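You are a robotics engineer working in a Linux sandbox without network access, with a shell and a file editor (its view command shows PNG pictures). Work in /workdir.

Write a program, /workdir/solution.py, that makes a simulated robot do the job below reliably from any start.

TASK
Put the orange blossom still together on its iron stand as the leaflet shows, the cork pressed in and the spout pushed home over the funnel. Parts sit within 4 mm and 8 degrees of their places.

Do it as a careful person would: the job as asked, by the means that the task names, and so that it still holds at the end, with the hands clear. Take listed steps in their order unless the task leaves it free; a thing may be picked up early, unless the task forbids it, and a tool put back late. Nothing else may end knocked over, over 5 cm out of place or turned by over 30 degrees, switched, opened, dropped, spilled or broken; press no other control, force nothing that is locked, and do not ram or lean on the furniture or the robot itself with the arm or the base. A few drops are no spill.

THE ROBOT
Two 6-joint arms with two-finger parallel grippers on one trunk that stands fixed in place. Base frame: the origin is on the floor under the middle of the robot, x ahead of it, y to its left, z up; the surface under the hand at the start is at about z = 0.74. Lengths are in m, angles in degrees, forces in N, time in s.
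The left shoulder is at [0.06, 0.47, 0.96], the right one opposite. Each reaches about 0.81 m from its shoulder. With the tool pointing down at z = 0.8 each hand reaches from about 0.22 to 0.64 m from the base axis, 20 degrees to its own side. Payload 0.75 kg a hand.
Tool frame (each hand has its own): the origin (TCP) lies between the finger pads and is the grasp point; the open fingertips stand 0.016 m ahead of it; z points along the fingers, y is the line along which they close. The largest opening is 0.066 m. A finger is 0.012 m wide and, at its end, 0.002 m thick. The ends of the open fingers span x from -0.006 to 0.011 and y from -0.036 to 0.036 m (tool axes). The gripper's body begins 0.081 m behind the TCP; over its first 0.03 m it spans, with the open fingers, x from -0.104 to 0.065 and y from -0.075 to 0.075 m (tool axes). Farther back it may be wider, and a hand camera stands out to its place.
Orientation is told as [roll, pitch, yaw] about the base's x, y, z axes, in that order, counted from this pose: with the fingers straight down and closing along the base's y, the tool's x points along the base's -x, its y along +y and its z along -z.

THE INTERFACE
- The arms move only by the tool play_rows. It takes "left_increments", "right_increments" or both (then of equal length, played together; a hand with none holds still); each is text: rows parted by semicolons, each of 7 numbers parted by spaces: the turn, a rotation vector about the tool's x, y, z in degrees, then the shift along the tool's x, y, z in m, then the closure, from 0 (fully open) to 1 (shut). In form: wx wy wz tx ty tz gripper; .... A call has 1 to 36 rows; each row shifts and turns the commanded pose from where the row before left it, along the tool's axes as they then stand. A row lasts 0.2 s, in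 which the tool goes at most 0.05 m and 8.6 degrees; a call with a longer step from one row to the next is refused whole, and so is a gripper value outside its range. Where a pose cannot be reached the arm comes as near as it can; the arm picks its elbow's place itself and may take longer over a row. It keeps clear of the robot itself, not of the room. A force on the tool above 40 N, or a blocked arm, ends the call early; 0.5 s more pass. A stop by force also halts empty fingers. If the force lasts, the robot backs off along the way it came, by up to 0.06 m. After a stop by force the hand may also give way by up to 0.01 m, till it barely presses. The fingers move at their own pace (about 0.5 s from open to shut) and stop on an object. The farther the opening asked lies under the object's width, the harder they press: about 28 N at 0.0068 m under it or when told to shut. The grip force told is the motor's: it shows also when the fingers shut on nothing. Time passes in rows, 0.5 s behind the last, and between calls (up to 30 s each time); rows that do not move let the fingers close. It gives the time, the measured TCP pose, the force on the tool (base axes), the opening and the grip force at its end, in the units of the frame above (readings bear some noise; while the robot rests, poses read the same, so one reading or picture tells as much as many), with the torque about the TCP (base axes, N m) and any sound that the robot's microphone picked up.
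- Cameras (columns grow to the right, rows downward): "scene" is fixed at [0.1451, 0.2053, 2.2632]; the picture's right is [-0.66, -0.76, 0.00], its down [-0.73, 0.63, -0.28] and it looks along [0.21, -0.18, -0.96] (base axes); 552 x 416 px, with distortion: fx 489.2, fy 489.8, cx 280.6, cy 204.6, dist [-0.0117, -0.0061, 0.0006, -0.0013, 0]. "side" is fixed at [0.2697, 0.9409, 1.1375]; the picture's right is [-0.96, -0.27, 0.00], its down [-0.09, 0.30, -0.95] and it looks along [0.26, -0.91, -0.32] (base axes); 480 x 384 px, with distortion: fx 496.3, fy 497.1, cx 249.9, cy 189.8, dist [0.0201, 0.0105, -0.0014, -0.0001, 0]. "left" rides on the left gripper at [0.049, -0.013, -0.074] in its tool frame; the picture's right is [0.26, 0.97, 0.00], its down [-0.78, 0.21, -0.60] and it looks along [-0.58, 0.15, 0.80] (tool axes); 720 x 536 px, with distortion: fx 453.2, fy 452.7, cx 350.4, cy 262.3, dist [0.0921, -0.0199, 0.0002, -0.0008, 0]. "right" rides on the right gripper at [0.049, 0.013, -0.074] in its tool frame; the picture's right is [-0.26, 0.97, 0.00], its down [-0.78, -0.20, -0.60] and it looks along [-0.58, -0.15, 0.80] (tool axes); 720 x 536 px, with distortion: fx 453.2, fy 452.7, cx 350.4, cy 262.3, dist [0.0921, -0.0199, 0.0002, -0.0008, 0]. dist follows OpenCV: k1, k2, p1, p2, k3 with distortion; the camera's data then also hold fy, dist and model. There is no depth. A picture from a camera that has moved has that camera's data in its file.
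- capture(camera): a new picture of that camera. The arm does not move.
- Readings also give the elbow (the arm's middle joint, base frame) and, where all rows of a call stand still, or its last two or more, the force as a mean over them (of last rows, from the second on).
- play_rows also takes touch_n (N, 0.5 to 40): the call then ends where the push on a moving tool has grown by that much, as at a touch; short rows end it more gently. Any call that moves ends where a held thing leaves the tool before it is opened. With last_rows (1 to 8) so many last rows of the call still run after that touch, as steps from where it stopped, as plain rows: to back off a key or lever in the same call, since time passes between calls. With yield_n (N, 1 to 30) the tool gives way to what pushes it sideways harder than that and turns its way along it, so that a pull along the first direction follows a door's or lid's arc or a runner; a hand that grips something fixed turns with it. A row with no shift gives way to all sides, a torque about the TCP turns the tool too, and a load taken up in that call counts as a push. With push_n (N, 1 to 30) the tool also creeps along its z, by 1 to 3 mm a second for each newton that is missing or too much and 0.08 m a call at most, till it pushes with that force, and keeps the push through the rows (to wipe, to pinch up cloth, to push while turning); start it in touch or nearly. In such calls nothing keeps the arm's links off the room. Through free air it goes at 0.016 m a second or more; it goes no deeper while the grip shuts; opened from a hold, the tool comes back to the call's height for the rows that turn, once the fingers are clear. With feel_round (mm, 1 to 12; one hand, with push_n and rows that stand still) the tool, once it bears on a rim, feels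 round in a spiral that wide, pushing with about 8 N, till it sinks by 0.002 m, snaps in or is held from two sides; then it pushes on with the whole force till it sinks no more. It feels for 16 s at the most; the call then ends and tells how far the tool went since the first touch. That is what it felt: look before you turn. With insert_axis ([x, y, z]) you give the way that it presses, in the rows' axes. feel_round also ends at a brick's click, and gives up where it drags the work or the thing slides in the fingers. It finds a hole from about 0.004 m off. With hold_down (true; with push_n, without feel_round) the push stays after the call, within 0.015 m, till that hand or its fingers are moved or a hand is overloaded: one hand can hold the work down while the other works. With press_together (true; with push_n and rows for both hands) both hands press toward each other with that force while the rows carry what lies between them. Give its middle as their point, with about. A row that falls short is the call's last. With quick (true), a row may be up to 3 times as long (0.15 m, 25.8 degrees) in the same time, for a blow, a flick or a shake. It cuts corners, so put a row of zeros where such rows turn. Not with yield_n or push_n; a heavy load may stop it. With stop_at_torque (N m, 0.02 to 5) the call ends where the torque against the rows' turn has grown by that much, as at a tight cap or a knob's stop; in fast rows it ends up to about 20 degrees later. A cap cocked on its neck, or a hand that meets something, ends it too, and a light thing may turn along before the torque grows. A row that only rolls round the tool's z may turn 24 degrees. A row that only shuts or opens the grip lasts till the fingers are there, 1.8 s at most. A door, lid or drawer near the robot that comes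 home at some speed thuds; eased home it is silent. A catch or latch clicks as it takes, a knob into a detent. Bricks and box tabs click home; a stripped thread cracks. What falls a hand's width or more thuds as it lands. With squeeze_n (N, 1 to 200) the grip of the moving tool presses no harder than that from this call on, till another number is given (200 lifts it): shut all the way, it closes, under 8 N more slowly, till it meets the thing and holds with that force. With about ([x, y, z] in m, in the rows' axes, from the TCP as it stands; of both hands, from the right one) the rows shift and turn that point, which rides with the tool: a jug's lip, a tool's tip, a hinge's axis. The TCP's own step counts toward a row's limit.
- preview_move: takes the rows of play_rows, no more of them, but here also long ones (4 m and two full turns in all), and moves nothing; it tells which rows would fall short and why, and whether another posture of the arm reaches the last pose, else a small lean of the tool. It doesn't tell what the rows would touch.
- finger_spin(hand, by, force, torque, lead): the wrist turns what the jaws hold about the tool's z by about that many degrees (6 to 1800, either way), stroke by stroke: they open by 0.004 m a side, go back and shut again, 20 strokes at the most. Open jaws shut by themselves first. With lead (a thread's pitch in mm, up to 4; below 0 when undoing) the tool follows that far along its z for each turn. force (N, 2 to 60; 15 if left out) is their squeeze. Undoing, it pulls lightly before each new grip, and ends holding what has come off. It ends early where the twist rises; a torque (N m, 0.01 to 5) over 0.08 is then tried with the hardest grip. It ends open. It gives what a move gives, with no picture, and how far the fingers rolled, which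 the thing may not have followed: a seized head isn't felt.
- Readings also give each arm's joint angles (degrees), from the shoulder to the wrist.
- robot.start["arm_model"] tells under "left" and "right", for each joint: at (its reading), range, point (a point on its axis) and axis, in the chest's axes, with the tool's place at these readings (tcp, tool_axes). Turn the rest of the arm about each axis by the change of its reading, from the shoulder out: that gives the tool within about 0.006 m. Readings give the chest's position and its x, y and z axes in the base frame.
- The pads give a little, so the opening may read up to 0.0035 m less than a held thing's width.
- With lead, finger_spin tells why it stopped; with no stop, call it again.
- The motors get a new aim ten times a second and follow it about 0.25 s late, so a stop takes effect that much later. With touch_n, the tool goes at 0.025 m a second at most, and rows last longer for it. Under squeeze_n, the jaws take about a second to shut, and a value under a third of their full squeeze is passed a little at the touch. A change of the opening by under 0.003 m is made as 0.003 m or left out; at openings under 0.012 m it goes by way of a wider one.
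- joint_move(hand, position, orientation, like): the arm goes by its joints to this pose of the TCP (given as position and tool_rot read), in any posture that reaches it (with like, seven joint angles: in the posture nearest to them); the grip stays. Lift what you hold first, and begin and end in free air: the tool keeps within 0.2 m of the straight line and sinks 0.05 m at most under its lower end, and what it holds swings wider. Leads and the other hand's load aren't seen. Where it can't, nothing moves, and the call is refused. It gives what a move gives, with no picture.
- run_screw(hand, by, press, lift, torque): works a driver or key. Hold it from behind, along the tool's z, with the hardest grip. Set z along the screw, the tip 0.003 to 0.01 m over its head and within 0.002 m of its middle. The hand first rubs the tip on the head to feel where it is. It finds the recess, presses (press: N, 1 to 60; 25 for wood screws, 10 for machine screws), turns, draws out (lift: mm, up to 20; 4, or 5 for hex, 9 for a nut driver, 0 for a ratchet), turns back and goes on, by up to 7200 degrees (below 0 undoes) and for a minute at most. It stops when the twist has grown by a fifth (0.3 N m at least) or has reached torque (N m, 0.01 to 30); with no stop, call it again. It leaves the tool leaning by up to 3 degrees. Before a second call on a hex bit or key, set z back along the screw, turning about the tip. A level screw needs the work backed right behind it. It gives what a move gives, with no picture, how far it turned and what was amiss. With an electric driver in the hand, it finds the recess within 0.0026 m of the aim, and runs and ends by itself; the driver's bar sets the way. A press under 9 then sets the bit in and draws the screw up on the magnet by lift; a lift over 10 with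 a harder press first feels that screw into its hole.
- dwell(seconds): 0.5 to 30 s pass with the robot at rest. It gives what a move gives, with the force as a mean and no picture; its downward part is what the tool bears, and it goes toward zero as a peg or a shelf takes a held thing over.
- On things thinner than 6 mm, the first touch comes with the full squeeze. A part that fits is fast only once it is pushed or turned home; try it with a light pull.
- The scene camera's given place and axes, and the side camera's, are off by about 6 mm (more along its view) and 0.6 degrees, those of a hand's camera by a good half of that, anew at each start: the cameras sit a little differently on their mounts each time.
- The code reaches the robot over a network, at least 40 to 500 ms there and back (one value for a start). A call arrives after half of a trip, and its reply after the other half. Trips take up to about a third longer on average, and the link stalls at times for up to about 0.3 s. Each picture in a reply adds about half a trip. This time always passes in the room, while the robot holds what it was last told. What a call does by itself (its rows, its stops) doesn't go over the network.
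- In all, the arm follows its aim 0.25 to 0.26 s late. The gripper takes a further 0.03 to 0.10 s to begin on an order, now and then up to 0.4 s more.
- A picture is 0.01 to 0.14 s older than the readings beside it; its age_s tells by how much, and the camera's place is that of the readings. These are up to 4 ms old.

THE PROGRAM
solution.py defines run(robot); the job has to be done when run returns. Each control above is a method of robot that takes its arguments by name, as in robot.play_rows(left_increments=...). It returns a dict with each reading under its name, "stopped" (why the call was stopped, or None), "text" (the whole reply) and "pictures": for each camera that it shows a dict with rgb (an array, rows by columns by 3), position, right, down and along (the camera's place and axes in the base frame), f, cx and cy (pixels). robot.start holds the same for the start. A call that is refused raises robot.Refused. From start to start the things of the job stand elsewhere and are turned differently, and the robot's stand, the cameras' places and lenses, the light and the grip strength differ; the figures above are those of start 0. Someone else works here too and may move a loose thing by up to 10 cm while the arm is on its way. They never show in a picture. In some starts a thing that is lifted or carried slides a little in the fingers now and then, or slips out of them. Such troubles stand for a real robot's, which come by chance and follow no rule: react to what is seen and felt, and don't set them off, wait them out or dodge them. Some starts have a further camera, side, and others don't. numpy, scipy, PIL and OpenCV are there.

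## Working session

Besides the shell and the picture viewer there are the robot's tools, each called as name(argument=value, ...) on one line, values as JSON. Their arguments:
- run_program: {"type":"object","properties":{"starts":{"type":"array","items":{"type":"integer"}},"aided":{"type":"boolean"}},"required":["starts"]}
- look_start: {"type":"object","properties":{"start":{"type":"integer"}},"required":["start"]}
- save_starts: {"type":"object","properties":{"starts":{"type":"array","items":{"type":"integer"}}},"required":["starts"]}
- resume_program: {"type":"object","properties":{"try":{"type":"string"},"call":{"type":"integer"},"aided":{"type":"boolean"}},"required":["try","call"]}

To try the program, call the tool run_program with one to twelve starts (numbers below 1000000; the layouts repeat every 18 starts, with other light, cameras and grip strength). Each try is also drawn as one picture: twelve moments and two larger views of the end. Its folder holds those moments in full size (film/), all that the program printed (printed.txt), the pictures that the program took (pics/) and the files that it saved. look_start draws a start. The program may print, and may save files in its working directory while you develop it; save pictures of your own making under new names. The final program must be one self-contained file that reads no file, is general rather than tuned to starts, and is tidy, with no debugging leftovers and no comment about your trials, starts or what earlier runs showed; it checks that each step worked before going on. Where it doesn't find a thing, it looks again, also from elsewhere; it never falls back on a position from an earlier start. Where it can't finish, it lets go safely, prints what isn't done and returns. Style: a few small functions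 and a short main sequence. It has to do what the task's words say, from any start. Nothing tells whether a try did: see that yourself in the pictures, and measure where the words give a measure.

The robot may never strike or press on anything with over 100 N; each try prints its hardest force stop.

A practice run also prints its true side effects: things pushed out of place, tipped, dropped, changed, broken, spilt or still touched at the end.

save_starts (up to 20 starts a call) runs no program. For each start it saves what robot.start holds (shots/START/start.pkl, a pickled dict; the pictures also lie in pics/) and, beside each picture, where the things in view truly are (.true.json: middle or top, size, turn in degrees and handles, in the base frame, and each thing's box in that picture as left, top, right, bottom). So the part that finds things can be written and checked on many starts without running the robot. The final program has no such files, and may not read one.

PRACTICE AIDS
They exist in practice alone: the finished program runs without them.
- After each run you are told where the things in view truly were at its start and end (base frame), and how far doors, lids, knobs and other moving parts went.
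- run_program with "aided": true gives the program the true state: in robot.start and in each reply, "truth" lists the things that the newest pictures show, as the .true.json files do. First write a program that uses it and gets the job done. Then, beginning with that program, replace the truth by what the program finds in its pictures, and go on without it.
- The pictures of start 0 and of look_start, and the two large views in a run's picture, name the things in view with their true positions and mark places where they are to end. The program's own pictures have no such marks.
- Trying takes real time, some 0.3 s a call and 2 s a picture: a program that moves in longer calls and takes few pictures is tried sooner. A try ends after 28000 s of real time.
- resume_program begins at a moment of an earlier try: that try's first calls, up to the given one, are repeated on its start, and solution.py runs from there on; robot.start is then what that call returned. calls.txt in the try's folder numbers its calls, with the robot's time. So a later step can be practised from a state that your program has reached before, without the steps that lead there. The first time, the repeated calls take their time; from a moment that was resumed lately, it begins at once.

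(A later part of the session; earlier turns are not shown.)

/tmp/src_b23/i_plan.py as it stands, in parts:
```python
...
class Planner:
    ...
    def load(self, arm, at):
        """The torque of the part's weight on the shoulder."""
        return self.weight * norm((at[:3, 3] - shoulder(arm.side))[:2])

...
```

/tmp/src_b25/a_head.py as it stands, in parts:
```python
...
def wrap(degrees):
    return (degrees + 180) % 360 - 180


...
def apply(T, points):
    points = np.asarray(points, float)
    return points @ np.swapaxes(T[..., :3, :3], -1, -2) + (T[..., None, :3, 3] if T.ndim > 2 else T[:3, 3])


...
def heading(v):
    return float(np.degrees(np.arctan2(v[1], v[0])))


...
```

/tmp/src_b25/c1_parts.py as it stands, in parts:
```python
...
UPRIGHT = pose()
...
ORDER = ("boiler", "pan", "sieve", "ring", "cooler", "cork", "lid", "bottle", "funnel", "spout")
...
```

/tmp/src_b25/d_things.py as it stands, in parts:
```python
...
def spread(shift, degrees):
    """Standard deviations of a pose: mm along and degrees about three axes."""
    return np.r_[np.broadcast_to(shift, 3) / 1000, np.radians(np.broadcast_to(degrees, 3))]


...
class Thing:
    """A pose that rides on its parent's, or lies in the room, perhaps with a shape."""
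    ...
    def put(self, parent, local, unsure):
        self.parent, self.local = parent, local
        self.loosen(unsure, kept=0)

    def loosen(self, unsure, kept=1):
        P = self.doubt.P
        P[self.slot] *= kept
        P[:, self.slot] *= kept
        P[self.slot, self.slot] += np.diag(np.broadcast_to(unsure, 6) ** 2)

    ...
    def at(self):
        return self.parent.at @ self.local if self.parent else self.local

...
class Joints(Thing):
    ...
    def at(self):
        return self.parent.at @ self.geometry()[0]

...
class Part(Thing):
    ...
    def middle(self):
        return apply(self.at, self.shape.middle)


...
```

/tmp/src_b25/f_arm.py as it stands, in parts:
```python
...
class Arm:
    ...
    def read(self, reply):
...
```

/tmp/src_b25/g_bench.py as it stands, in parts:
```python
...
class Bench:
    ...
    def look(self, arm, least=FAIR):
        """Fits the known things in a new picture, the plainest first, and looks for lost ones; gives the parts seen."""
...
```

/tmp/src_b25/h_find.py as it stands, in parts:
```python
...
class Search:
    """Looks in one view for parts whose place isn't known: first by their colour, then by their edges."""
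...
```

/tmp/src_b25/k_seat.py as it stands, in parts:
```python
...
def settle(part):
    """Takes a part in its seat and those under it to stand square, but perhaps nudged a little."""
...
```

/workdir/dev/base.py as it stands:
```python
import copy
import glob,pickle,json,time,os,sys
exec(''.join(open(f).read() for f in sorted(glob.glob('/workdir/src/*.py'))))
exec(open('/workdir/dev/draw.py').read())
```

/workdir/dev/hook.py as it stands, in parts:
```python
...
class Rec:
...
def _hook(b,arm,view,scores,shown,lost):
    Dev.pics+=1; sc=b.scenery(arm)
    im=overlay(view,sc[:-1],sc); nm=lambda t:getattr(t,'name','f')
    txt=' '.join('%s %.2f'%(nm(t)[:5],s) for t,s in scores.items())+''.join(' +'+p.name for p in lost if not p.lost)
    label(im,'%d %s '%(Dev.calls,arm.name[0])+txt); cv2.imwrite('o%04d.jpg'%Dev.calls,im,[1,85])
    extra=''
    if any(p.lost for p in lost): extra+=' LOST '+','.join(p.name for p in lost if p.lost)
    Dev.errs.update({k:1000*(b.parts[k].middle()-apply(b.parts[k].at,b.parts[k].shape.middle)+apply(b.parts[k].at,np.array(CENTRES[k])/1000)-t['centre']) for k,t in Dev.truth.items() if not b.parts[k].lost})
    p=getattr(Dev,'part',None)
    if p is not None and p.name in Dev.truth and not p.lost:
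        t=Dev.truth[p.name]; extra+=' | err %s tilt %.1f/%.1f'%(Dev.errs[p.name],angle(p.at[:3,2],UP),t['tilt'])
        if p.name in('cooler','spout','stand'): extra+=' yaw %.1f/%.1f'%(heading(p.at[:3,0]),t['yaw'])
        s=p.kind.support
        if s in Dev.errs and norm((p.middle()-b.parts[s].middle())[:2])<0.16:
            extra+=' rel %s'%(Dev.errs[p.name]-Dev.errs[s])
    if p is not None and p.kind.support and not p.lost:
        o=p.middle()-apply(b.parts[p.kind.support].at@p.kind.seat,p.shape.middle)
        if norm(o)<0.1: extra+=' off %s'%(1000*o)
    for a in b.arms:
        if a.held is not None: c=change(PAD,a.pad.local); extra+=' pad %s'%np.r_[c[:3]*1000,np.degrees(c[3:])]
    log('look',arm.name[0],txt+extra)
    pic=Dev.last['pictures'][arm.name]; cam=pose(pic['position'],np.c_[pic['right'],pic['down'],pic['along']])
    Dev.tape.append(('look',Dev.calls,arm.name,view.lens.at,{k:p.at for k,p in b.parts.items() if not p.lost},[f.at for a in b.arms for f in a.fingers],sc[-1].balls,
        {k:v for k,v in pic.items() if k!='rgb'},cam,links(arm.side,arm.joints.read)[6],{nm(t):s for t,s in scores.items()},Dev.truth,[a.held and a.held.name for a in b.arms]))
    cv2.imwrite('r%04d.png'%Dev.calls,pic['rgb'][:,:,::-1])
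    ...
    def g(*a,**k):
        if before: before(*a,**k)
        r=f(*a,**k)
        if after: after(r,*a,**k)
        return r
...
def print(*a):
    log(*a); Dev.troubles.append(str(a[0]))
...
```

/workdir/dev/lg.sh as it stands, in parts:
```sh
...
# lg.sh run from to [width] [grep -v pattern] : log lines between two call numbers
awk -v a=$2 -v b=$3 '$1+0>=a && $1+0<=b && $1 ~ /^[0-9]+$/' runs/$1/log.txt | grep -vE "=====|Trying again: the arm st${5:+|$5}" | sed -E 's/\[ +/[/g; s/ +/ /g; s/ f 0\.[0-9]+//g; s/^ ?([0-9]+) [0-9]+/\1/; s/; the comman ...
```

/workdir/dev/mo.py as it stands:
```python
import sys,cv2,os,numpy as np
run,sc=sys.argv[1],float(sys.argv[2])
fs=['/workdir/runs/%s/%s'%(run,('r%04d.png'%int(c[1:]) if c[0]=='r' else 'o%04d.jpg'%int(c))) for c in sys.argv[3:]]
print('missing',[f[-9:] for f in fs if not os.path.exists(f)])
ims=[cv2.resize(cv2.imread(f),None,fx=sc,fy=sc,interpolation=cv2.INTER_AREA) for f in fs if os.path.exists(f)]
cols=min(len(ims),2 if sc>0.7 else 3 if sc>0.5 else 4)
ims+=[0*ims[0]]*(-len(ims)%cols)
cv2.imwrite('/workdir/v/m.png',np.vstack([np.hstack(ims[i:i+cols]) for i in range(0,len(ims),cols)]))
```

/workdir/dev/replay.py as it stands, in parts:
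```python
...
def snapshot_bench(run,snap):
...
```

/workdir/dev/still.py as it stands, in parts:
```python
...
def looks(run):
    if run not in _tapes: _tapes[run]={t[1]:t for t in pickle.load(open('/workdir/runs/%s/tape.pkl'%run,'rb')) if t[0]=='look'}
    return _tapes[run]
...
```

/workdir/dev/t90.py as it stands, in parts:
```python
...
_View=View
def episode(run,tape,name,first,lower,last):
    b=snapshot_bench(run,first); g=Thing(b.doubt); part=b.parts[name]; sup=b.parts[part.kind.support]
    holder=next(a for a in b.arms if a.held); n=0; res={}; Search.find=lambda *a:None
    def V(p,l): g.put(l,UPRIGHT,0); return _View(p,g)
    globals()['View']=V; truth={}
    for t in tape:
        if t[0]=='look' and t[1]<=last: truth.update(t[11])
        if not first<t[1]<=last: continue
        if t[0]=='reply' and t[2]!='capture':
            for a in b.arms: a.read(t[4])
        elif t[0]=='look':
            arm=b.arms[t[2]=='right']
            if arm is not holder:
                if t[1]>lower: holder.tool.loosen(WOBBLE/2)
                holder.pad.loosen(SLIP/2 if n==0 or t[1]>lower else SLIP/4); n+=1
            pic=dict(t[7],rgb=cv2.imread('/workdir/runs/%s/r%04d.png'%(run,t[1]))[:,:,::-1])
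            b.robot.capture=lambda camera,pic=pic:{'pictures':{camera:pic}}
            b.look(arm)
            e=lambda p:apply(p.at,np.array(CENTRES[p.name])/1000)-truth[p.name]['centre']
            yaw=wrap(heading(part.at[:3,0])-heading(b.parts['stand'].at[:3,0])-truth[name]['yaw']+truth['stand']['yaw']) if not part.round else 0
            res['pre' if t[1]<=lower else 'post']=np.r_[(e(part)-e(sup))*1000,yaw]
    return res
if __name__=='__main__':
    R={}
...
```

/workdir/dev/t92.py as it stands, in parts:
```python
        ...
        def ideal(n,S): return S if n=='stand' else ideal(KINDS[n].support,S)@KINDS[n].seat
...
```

```bash
cd /workdir; d=$(ls -d runs/027*); grep -E "look|VIEW|Error|Trouble" $d/log.txt | cut -c1-220
```

```text
344  777 look l pan 0.72 coole 0.71 ring 0.82 boile 0.78 f 0.68 cork  0.80 f 0.55 | err [ 3.2  2.4  0.2] tilt 0.4/0.0 yaw 60.8/60.0 rel [ 1.4  2.1  0.1] off [ 1.1  0.3 -0. ]
344  777 VIEW left -100 -105 reach 0.33 steep 10
346  787 look r pan 0.71 coole 0.72 stand 0.68 boile 0.69 spout 0.65 f 0.59 bottl 0.79 funne 0.78 | err [ 4.6  3.7  1. ] tilt 0.3/0.0 yaw 59.2/60.0 rel [ 1.4  0.4  0.3] off [ 1.  -2.1  0.2]
346  787 VIEW right 90 90 reach 0.33 steep 9
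348  792 look l pan 0.72 coole 0.76 boile 0.79 ring 0.72 stand 0.79 lid 0.84 bottl 0.79 f 0.18 | err [ 3.7  2.7  0.8] tilt 0.3/0.0 yaw 60.5/60.0 rel [ 0.8  1.6  0.2] off [ 0.2 -0.4  0.1]
348  792 VIEW left -70 -75 reach 0.33 steep 10
350  797 look r pan 0.76 coole 0.76 boile 0.81 f 0.70 funne 0.75 | err [ 4.3  3.   0.5] tilt 0.4/0.0 yaw 60.6/60.0 rel [ 1.2  0.8  0.2] off [ 0.5 -2.2  0.1]
350  797 VIEW right 60 60 reach 0.33 steep 21
352  802 look l pan 0.78 coole 0.75 stand 0.71 boile 0.70 ring 0.77 f 0.66 bottl 0.78 | err [ 3.9  2.4  0.8] tilt 0.3/0.0 yaw 60.4/60.0 rel [ 0.2  1.1  0.2] off [-0.4 -0.8  0.1]
352  802 VIEW left -45 -45 reach 0.33 steep 10
354  809 look r pan 0.71 coole 0.79 stand 0.80 boile 0.76 spout 0.83 | err [ 4.   2.8  0.6] tilt 0.3/0.0 yaw 61.5/60.0 rel [ 0.4  0.3  0.2] off [-0.5 -2.3  0.1]
354  809 VIEW right 30 30 reach 0.33 steep 19
357  819 look l coole 0.81 pan 0.70 stand 0.80 boile 0.68 cork 0.87 bottl 0.82 ring 0.74 | err [ 3.5  3.3  0.6] tilt 0.3/0.0 yaw 60.0/60.0 rel [ 0.5  0.9  0.2] off [-0.4 -1.3  0.1]
357  819 VIEW left -15 -15 reach 0.33 steep 19
360  829 look r pan 0.61 coole 0.58 boile 0.80 ring 0.58 funne 0.77 | err [ 3.6  3.3  0.9] tilt 0.2/0.0 yaw 60.8/60.0 rel [ 0.  -0.4  0.3] off [-0.6 -2.7  0.3]
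360  829 VIEW right 60 60 reach 0.28 steep 10
363  841 look l pan 0.67 coole 0.74 boile 0.79 stand 0.85 ring 0.78 lid 0.89 bottl 0.77 f 0.51 | err [ 4.2  4.1  0.7] tilt 0.2/0.0 yaw 60.7/60.0 rel [ 1.3  0.9  0.1] off [ 0.8 -1.2 -0. ]
363  841 VIEW left -60 -60 reach 0.28 steep 10
365  847 look r coole 0.76 pan 0.68 boile 0.85 funne 0.64 cork 0.81 | err [ 3.9  2.   0.9] tilt 0.0/0.0 yaw 60.6/60.0 rel [ 0.7 -0.   0.2] off [-0.  -2.6  0.1]
365  847 VIEW right 45 45 reach 0.33 steep 40
367  854 look l coole 0.82 pan 0.69 stand 0.79 boile 0.77 lid 0.89 bottl 0.70 ring 0.88 | err [ 2.5  4.4  1.5] tilt 0.2/0.0 yaw 60.8/60.0 rel [ 0.4  1.7  0.7] off [ 0.1 -0.6  0.6]
367  854 VIEW left -45 -45 reach 0.33 steep 40
```

```bash
cd /workdir; python3 dev/mo.py 027_start49 0.62 344 346 348 350 352 354 357 360 367
```

```text
missing []
```

View /workdir/v/m.png

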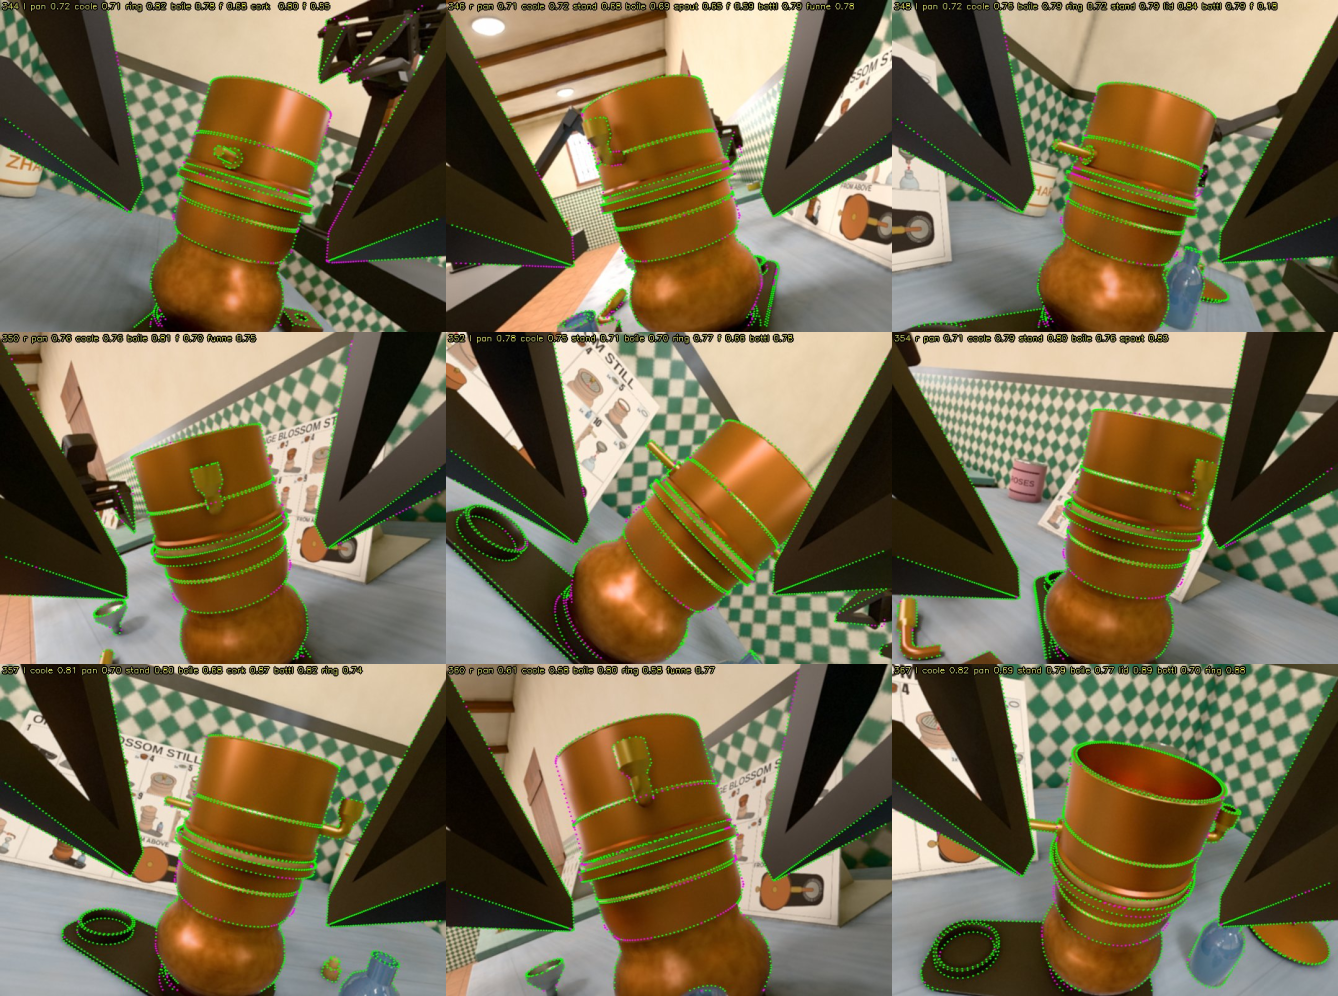

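```bash
cd /workdir; cat > dev/t93.py <<'E'
# single-view offsets from the stand's axis, and what sets of views give
import sys
exec(open('/workdir/dev/t90.py').read().split("if __name__")[0])
run='027_start49'; tape=pickle.load(open('/workdir/runs/%s/tape.pkl'%run,'rb')); Search.find=lambda *a:None
def gauge(calls):
    b=snapshot_bench(run,342); g=Thing(b.doubt); c=b.parts['cooler']
    def V(p,l): g.put(l,UPRIGHT,0); return _View(p,g)
    globals()['View']=V
    for k in ORDER[:5]: p=b.parts[k]; p.local=p.kind.seat
    settle(c)
    for k in('boiler','pan','cooler'): b.parts[k].loosen(spread((1.2,1.2,0),0))
    for k,p in b.parts.items():
        if p.parent is None and k!='stand': p.lost=True
    for t in tape:
        if t[0]=='reply' and t[2]!='capture':
            for a in b.arms: a.read(t[4])
        elif t[0]=='look' and t[1] in calls:
            pic=dict(t[7],rgb=cv2.imread('/workdir/runs/%s/r%04d.png'%(run,t[1]))[:,:,::-1])
            b.robot.capture=lambda camera,pic=pic:{'pictures':{camera:pic}}; b.look(b.arms[t[2]=='right'])
    o=[(b.parts[k].middle()-apply(ideal(b.parts[k]),b.parts[k].shape.middle))[:2]*1000 for k in('boiler','pan','cooler')]
    print(sys.argv[1],calls,*o,'yaw %.1f'%wrap(heading(c.at[:3,0])-heading(ideal(c)[:3,0])),flush=True)
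for calls in eval(sys.argv[2]): gauge(calls)
E
export OMP_NUM_THREADS=1 OPENBLAS_NUM_THREADS=1
S='[(348,354),(352,354),(352,350),(348,357),(344,357),(346,357),(363,354),(365,367),(346,348,357),(352,354,357,367)]'
time (python3 dev/t93.py 0,0,0 "$S" > /tmp/a.txt & python3 dev/t93.py 2,0.1,0.05 "$S" > /tmp/b.txt; wait); cat /tmp/a.txt /tmp/b.txt
```

```text
0,0,0 (348, 354) [-0.   0.1] [ 0.9 -1.3] [ 1.4 -2.9] yaw 1.0
0,0,0 (352, 354) [-0.3  0.1] [ 1.3 -1.1] [ 1.6 -2.8] yaw -0.6
0,0,0 (352, 350) [-0.3 -0.1] [ 0.8 -0.9] [ 1.4 -2.7] yaw 0.6
0,0,0 (348, 357) [-0.1 -0.2] [ 0.6 -1.2] [ 0.8 -2.4] yaw -0.2
0,0,0 (344, 357) [-0.6 -0.2] [ 0.2 -1.2] [ 0.5 -2.5] yaw 0.4
0,0,0 (346, 357) [ 0.4 -0.1] [ 1.8 -0.9] [ 2.4 -2.3] yaw -0.1
0,0,0 (363, 354) [-0.8 -0.6] [ 0.3 -1.9] [ 1.  -3.5] yaw 1.0
0,0,0 (365, 367) [-2.1  0.1] [-1. -1.] [-0.9 -2.3] yaw 0.1
0,0,0 (346, 348, 357) [ 0.2 -0.4] [ 1.3 -1.4] [ 1.6 -2.8] yaw -0.0
0,0,0 (352, 354, 357, 367) [-0.7 -0.2] [ 0.8 -1.4] [ 0.9 -2.5] yaw 0.2
2,0.1,0.05 (348, 354) [-0.1  0.6] [ 0.6 -1.1] [ 1.3 -2.6] yaw 1.1
2,0.1,0.05 (352, 354) [-0.7  0.4] [ 0.8 -0.9] [ 1.3 -2.8] yaw 1.3
2,0.1,0.05 (352, 350) [-0.3 -0. ] [ 0.7 -0.9] [ 1.3 -2.6] yaw 0.6
2,0.1,0.05 (348, 357) [ 0.  -0.1] [ 0.5 -1. ] [ 1.1 -2.4] yaw -0.1
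2,0.1,0.05 (344, 357) [-0.9 -0.1] [-0.3 -1. ] [ 0.2 -2.4] yaw 0.5
2,0.1,0.05 (346, 357) [ 0.5 -0.2] [ 1.8 -1.2] [ 2.6 -2.4] yaw -0.3
2,0.1,0.05 (363, 354) [-0.7 -0.4] [ 0.1 -1.8] [ 0.9 -3.3] yaw 1.1
2,0.1,0.05 (365, 367) [-2.   0.2] [-1.1 -0.8] [-0.5 -2. ] yaw 0.1
2,0.1,0.05 (346, 348, 357) [ 0.5 -0.4] [ 1.4 -1.4] [ 2.  -2.9] yaw -0.1
2,0.1,0.05 (352, 354, 357, 367) [-0.9 -0.2] [ 0.5 -1.4] [ 1.  -2.9] yaw 0.8
real	0m25.910s
user	0m44.881s
sys	0m0.765s
```

```bash
cd /workdir; for s in 54 57 58 59; do echo == $s; awk '/LEG spout.*cooler/{f=1} f' runs/025_start$s/log.txt | grep -E "LEG|err|=====|SITS|Try" | sed -E 's/\[ +/[/g; s/ +/ /g; s/^ ?([0-9]+) [0-9]+/\1/; s/look (l|r) .*(spout [0-9.]+).*\| err \[[^]]*\]/\1 \2/; s/look (l|r) .*\| err \[[^]]*\]/\1 -/; s/rel \[[^]]*\]//' | cut -c1-130 | head -50; done
```

```text
== 54
643 LEG spout left ease 0.55 to cooler tilt 23 az 1 -> tilt 90 az -26
643 ===== take
645 l spout 0.89 tilt 89.3/90.0 yaw 179.7/180.0
647 l spout 0.86 tilt 89.6/90.0 yaw 179.8/180.0
652 l spout 0.70 tilt 90.4/92.0 yaw -179.5/-180.0 pad [1.6 -0. -3. -0. 1. -0.3]
652 ===== seat.run
656 r spout 0.78 tilt 1.5/2.0 yaw 83.9/84.0 off [11.3 76.8 -0.4] pad [2.7 0. -3.2 0.4 0.5 0.9]
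657 l spout 0.65 tilt 0.4/2.0 yaw 84.4/84.0 off [10.8 75.8 -0.9] pad [2.2 -0.1 -4. -0. 1.3 -0.6]
660 r - tilt 0.5/8.0 yaw 83.7/82.0  off [5.1 51.8 -0.9] pad [2.2 -0.1 -4. -0. 1.3 -0.6]
661 l spout 0.61 tilt 0.4/8.0 yaw 83.5/82.0  off [5.2 51.3 -0.5] pad [2. -0.1 -4. -0.2 1.1 -0.9]
663 r - tilt 0.1/7.0 yaw 84.0/83.0  off [4.4 42.1 -0.3] pad [2. -0.1 -4. -0.2 1.1 -0.9]
664 l spout 0.58 tilt 0.1/7.0 yaw 83.6/83.0  off [5. 41.9 0.2] pad [2. -0.1 -3.8 -0.2 0.6 -0.9]
664 ===== seat.lower
673 r - tilt 0.6/8.0 yaw 84.3/84.0  off [0.5 -0.7 0.4] pad [2. -0.1 -3.8 -0.2 0.6 -0.9]
674 l spout 0.60 tilt 1.4/8.0 yaw 85.1/84.0  off [0.2 -1.7 0.1] pad [2. 0.2 -3.6 -0.8 1.4 -1.7]
674 ===== let_go
677 r - tilt 1.3/8.0 yaw 85.1/84.0  off [0.2 -1.7 0.1]
678 l spout 0.75 tilt 1.1/8.0 yaw 84.1/84.0  off [0.3 -1.7 -0.5]
678 SITS spout True 1.7 -0.5 0.9
678 ===== look_over
678 ===== review
681 l spout 0.65 tilt 8.9/8.0 yaw 83.7/84.0  off [-1. -2.2 -3.4]
683 r spout 0.86 tilt 8.7/8.0 yaw 83.6/84.0  off [-0.6 0.6 -0.8]
683 SITS boiler True 1.9 -0.3 0.4
683 SITS pan True 0.8 -0.9 0.8
683 SITS sieve True 0.9 0.3 0.3
683 SITS ring True 0.8 0.1 0.2
683 SITS cooler True 1.6 -0.5 0.8
683 SITS cork True 1.4 -2.6 0.3
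683 SITS lid True 1.0 1.1 0.3
683 SITS lid True 1.0 1.1 0.3
683 SITS bottle True 1.3 0.0 0.4
683 SITS funnel True 0.5 0.1 0.9
683 SITS funnel True 0.5 0.1 0.9
683 SITS spout False 0.9 -0.8 8.7
683 ===== review
685 l spout 0.62 tilt 7.7/8.0 yaw 83.4/84.0  off [0.4 1.9 -0.4]
687 r spout 0.86 tilt 8.0/8.0 yaw 83.6/84.0  off [-0.1 0.4 -0.7]
687 SITS spout False 0.5 -0.7 7.8
687 LEG spout left ease 1.00 to cooler tilt 69 az -63 -> tilt 71 az -60
687 ===== take
690 l spout 0.82 tilt 7.4/8.0 yaw 84.0/84.0  off [-1. 0.3 -0.9]
692 l spout 0.81 tilt 7.2/8.0 yaw 84.2/84.0  off [-1.2 0.1 -1.1]
697 l spout 0.83 tilt 6.8/11.0 yaw 85.4/85.0 off [4.5 58.4 -0.7] pad [0.6 0.4 0.8 1. -1.3 0.2]
697 ===== seat.run
700 r spout 0.80 tilt 0.9/5.0 yaw 85.0/84.0 off [5.9 77.6 0.5] pad [0.4 0.3 0.8 1.2 -1.2 -0.4]
701 l spout 0.82 tilt 1.3/5.0 yaw 84.7/84.0 off [5.8 77.4 0.6] pad [0.6 0.3 0.8 0.5 -1.1 -0.6]
704 r - tilt 0.5/4.0 yaw 84.2/84.0  off [7.4 51.5 2.1] pad [0.6 0.3 0.8 0.5 -1.1 -0.6]
705 l spout 0.84 tilt 0.7/4.0 yaw 84.5/84.0  off [7.3 51.4 1.8] pad [0.6 0.3 0.9 0.7 -1.6 -0.3]
707 r - tilt 0.3/4.0 yaw 84.1/83.0  off [4.2 43.4 -0.1] pad [0.6 0.3 0.9 0.7 -1.6 -0.3]
== 57
638 LEG spout left ease 0.86 to cooler tilt 13 az -121 -> tilt 90 az -21
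638 ===== take
640 l spout 0.83 tilt 90.5/90.0 yaw 59.4/58.0
642 l spout 0.80 tilt 90.6/90.0 yaw 59.4/58.0
648 l spout 0.80 tilt 91.7/91.0 yaw 59.0/58.0 pad [-0.4 0.3 -0.2 -1.1 0.8 -0.3]
648 ===== seat.run
652 r spout 0.74 tilt 1.4/21.0 yaw 77.1/75.0 off [11.8 74.1 -2.8] pad [-0.8 0.3 -0.1 -1.4 3.2 1. ]
653 l spout 0.65 tilt 4.1/21.0 yaw 77.2/75.0 off [10.8 74. -3.7] pad [-0.5 0.1 -1.2 -4.1 2.9 -1.4]
656 r spout 0.82 tilt 0.7/17.0 yaw 79.7/78.0 off [10.5 53.7 2.7] pad [-0.7 0. -0.8 -4.3 3.2 -0.8]
657 l spout 0.68 tilt 3.9/17.0 yaw 79.9/78.0 off [9.9 53.7 2.5] pad [-0.6 -0.1 -0.9 -7.8 2.9 -2. ]
659 r spout 0.76 tilt 1.0/14.0 yaw 79.3/77.0  off [8.5 41.3 -1. ] pad [-0.4 -0.1 -0.9 -7.9 3.1 -1.4]
660 l spout 0.68 tilt 3.4/14.0 yaw 79.1/77.0  off [8.1 41.4 -1. ] pad [-0.6 -0.2 -0.8 -10.9 3.2 -2.5]
662 r spout 0.77 tilt 0.8/11.0 yaw 79.0/77.0  off [7.3 39.6 1.1] pad [-0.5 -0.2 -0.7 -11. 3.5 -1.9]
663 l spout 0.73 tilt 2.7/11.0 yaw 79.0/77.0  off [7. 39.7 1. ] pad [-0.7 -0.3 -0.6 -13.6 3.6 -2.9]
663 ===== seat.lower
673 r spout 0.78 tilt 0.8/8.0 yaw 78.4/78.0  off [1.2 -0. -0.2] pad [-1.1 -0.4 0.2 -13.6 4.6 -2.5]
674 l spout 0.81 tilt 4.8/8.0 yaw 79.6/78.0  off [0.7 0. -0.7] pad [-1.2 -0.6 0.2 -18.5 3.4 -3.7]
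674 ===== seat.rise
677 ===== seat.lower
683 r spout 0.84 tilt 1.3/4.0 yaw 78.4/78.0  off [-0.9 -0.4 0.7] pad [-0.7 -0.5 -0.5 -18.6 4.4 -3.8]
684 l spout 0.80 tilt 3.6/4.0 yaw 79.4/78.0  off [-1.6 -0. 0.5] pad [-0.7 -0.7 0.2 -21.4 3.5 -4.2]
684 ===== let_go
687 r spout 0.89 tilt 4.4/4.0 yaw 80.3/80.0  off [-1. 0.1 -1.2]
688 l spout 0.85 tilt 3.9/4.0 yaw 80.4/80.0  off [-0.4 -0.2 -1.1]
688 SITS spout True 0.4 -1.1 4.2
688 ===== look_over
688 ===== review
691 l spout 0.73 tilt 4.2/4.0 yaw 79.6/80.0  off [-1.1 0.3 -2.5]
693 r spout 0.79 tilt 3.6/4.0 yaw 79.9/80.0  off [-1.3 0.8 -1.3]
693 SITS boiler True 1.4 -0.7 0.6
693 SITS pan True 1.0 -0.6 0.7
693 SITS sieve True 1.4 0.5 0.2
693 SITS ring True 1.5 2.1 2.0
693 SITS cooler True 0.8 -0.2 0.8
693 SITS cork True 0.6 -1.3 0.1
693 SITS lid True 1.7 2.2 1.0
693 SITS lid True 1.7 2.2 1.0
693 SITS bottle True 1.1 0.1 0.9
693 SITS funnel True 1.0 -0.3 0.9
693 SITS funnel True 1.0 -0.3 0.9
693 SITS spout True 1.6 -1.3 4.1
693 SITS spout True 1.6 -1.3 4.1
695 ===== end
== 58
673 LEG spout left ease 0.71 to cooler tilt 3 az -27 -> tilt 90 az -21
673 ===== take
675 l spout 0.89 tilt 90.1/90.0 yaw 150.2/149.0
677 l spout 0.88 tilt 90.3/90.0 yaw 150.1/149.0
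682 l spout 0.74 tilt 90.4/90.0 yaw 152.0/151.0 pad [1.7 0.1 -1.7 -0.2 1.1 -1.5]
682 ===== seat.run
686 r spout 0.81 tilt 2.1/6.0 yaw 69.0/68.0 off [25.6 72.3 -1.4] pad [2.6 0. -2.2 -0.1 0.6 -0.3]
687 l spout 0.75 tilt 1.7/6.0 yaw 68.9/68.0 off [23.7 71.2 -0.4] pad [2.6 0. -2.2 0.1 0.9 -0.9]
690 r - tilt 0.3/6.0 yaw 69.4/69.0 off [21.7 50.5 1.5] pad [2.6 0. -2.2 0.1 0.9 -0.9]
691 l spout 0.75 tilt 0.3/6.0 yaw 70.2/69.0 off [21.9 50.3 1.6] pad [2.2 0.1 -2. 0.1 1.7 -1.1]
693 r - tilt 0.3/6.0 yaw 69.5/68.0  off [16. 40. -1.2] pad [2.2 0.1 -2. 0.1 1.7 -1.1]
694 l spout 0.72 tilt 0.2/6.0 yaw 70.0/68.0  off [15.6 39.9 -0.8] pad [2. 0.1 -2. 0.2 2.3 -1.1]
694 ===== seat.lower
702 r - tilt 0.2/7.0 yaw 69.2/67.0  off [0.8 -1.7 0.1] pad [2. 0.1 -2. 0.2 2.3 -1.1]
703 l spout 0.63 tilt 0.6/7.0 yaw 67.8/68.0  off [0.7 -1.7 0.1] pad [2.2 0.2 -2.6 -0. 0.8 -1.4]
703 ===== let_go
706 r - tilt 0.6/4.0 yaw 67.7/69.0  off [0.7 -1.7 0.1]
707 l spout 0.86 tilt 1.3/4.0 yaw 67.6/69.0  off [1.3 -1.3 -0.5]
707 SITS spout True 1.8 -0.5 2.2
707 ===== look_over
707 ===== review
710 l spout 0.70 tilt 4.3/4.0 yaw 69.7/69.0  off [-0.4 -1.2 -2.9]
712 r spout 0.88 tilt 3.6/4.0 yaw 69.8/69.0  off [-0.5 0.6 -1.1]
712 SITS boiler True 1.9 -0.2 0.7
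712 SITS pan True 1.1 -1.6 0.7
712 SITS sieve True 1.8 -0.2 0.3
712 SITS ring True 0.7 0.2 0.2
712 SITS cooler True 1.1 0.1 2.3
712 SITS cork True 1.0 -2.0 0.2
712 SITS lid True 3.2 1.3 0.5
712 SITS lid True 3.2 1.3 0.5
712 SITS bottle True 1.2 -0.1 0.1
712 SITS funnel True 1.1 0.1 1.6
712 SITS funnel True 1.1 0.1 1.6
712 SITS spout True 0.7 -1.1 3.9
712 SITS spout True 0.7 -1.1 3.9
714 ===== end
== 59
755 LEG spout left ease 0.69 to cooler tilt 32 az 1 -> tilt 90 az -63
755 ===== take
757 l spout 0.87 tilt 89.8/90.0 yaw -179.9/180.0
759 l spout 0.79 tilt 90.0/90.0 yaw -179.8/180.0
764 l spout 0.56 tilt 89.8/89.0 yaw -178.5/-179.0 pad [-0.1 0.3 -1.7 -0.5 0.7 -0.9]
764 ===== seat.run
769 r spout 0.84 tilt 1.9/1.0 yaw 54.1/56.0 off [32. 59.8 -6.1] pad [0.6 0.2 -0.5 -1.2 -1.4 -0.3]
770 l spout 0.53 tilt 5.3/1.0 yaw 55.7/56.0 off [35.5 60.1 -7.3] pad [-0.5 0.1 -0.6 -4.5 -0.2 2. ]
774 r spout 0.83 tilt 1.7/4.0 yaw 56.9/56.0 off [31.5 42.8 3.5] pad [0.3 0.2 -0.4 -3.5 0.9 0.6]
775 l spout 0.50 tilt 1.8/4.0 yaw 56.7/56.0 off [32.4 41.3 4.2] pad [-0.2 0.2 -1.2 -3. 0.6 1. ]
777 r spout 0.82 tilt 0.2/3.0 yaw 56.7/56.0  off [24.5 35.4 3.5] pad [0.3 0.2 -1.4 -3. 1. 0.3]
778 l spout 0.48 tilt 0.3/3.0 yaw 56.6/56.0  off [24.1 36.2 2.4] pad [0.4 0.3 -1.9 -3.2 0.9 0.6]
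780 r spout 0.77 tilt 0.8/3.0 yaw 56.1/56.0  off [21.6 34.2 -2.7] pad [0.2 0.2 -1.8 -2.9 0.6 0.1]
781 l spout 0.53 tilt 0.8/3.0 yaw 56.2/56.0  off [21.1 34.3 -2.8] pad [0.3 0.2 -1.9 -2.9 0.9 0.6]
783 r spout 0.77 tilt 0.8/3.0 yaw 56.2/56.0  off [23.5 35.7 -2.4] pad [1.8 0.3 -2.5 -2.9 0.7 0.4]
784 l spout 0.49 tilt 0.4/3.0 yaw 56.4/56.0  off [23.6 34.9 -1.1] pad [0.8 0.2 -2.1 -3.2 1.1 0.6]
784 ===== seat.lower
793 r spout 0.87 tilt 1.2/3.0 yaw 56.3/56.0  off [-0.3 -0.2 0.2] pad [0.7 0.2 -2.4 -2.2 0.7 0. ]
794 l spout 0.52 tilt 1.1/3.0 yaw 56.1/56.0  off [-0.4 -0.1 0.3] pad [0.8 0.2 -2.6 -2.2 0.8 0. ]
794 ===== let_go
797 r spout 0.87 tilt 3.4/4.0 yaw 56.2/57.0  off [-0.2 0.2 -2.1]
798 l spout 0.62 tilt 3.2/4.0 yaw 56.7/57.0  off [-0.5 -0.8 -1.3]
798 SITS spout True 0.9 -1.3 3.3
798 ===== look_over
798 ===== review
801 l spout 0.79 tilt 3.2/4.0 yaw 57.8/57.0  off [-0.8 0.4 -1.4]
804 r spout 0.89 tilt 3.6/4.0 yaw 57.4/57.0  off [-0.8 0.3 -1.2]
804 SITS boiler True 2.6 -0.1 0.4
804 SITS pan True 1.1 -0.1 0.5
804 SITS sieve True 2.1 -0.3 0.5
804 SITS ring True 1.1 -0.1 0.2
804 SITS cooler True 2.4 0.7 1.7
804 SITS cork True 0.6 -0.6 0.1
804 SITS lid True 1.1 0.7 0.5
804 SITS lid True 1.1 0.7 0.5
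804 SITS bottle True 2.8 -0.7 0.3
804 SITS funnel True 0.7 1.0 1.5
804 SITS funnel True 0.7 1.0 1.5
804 SITS spout True 0.9 -1.2 3.7
804 SITS spout True 0.9 -1.2 3.7
806 ===== end
```

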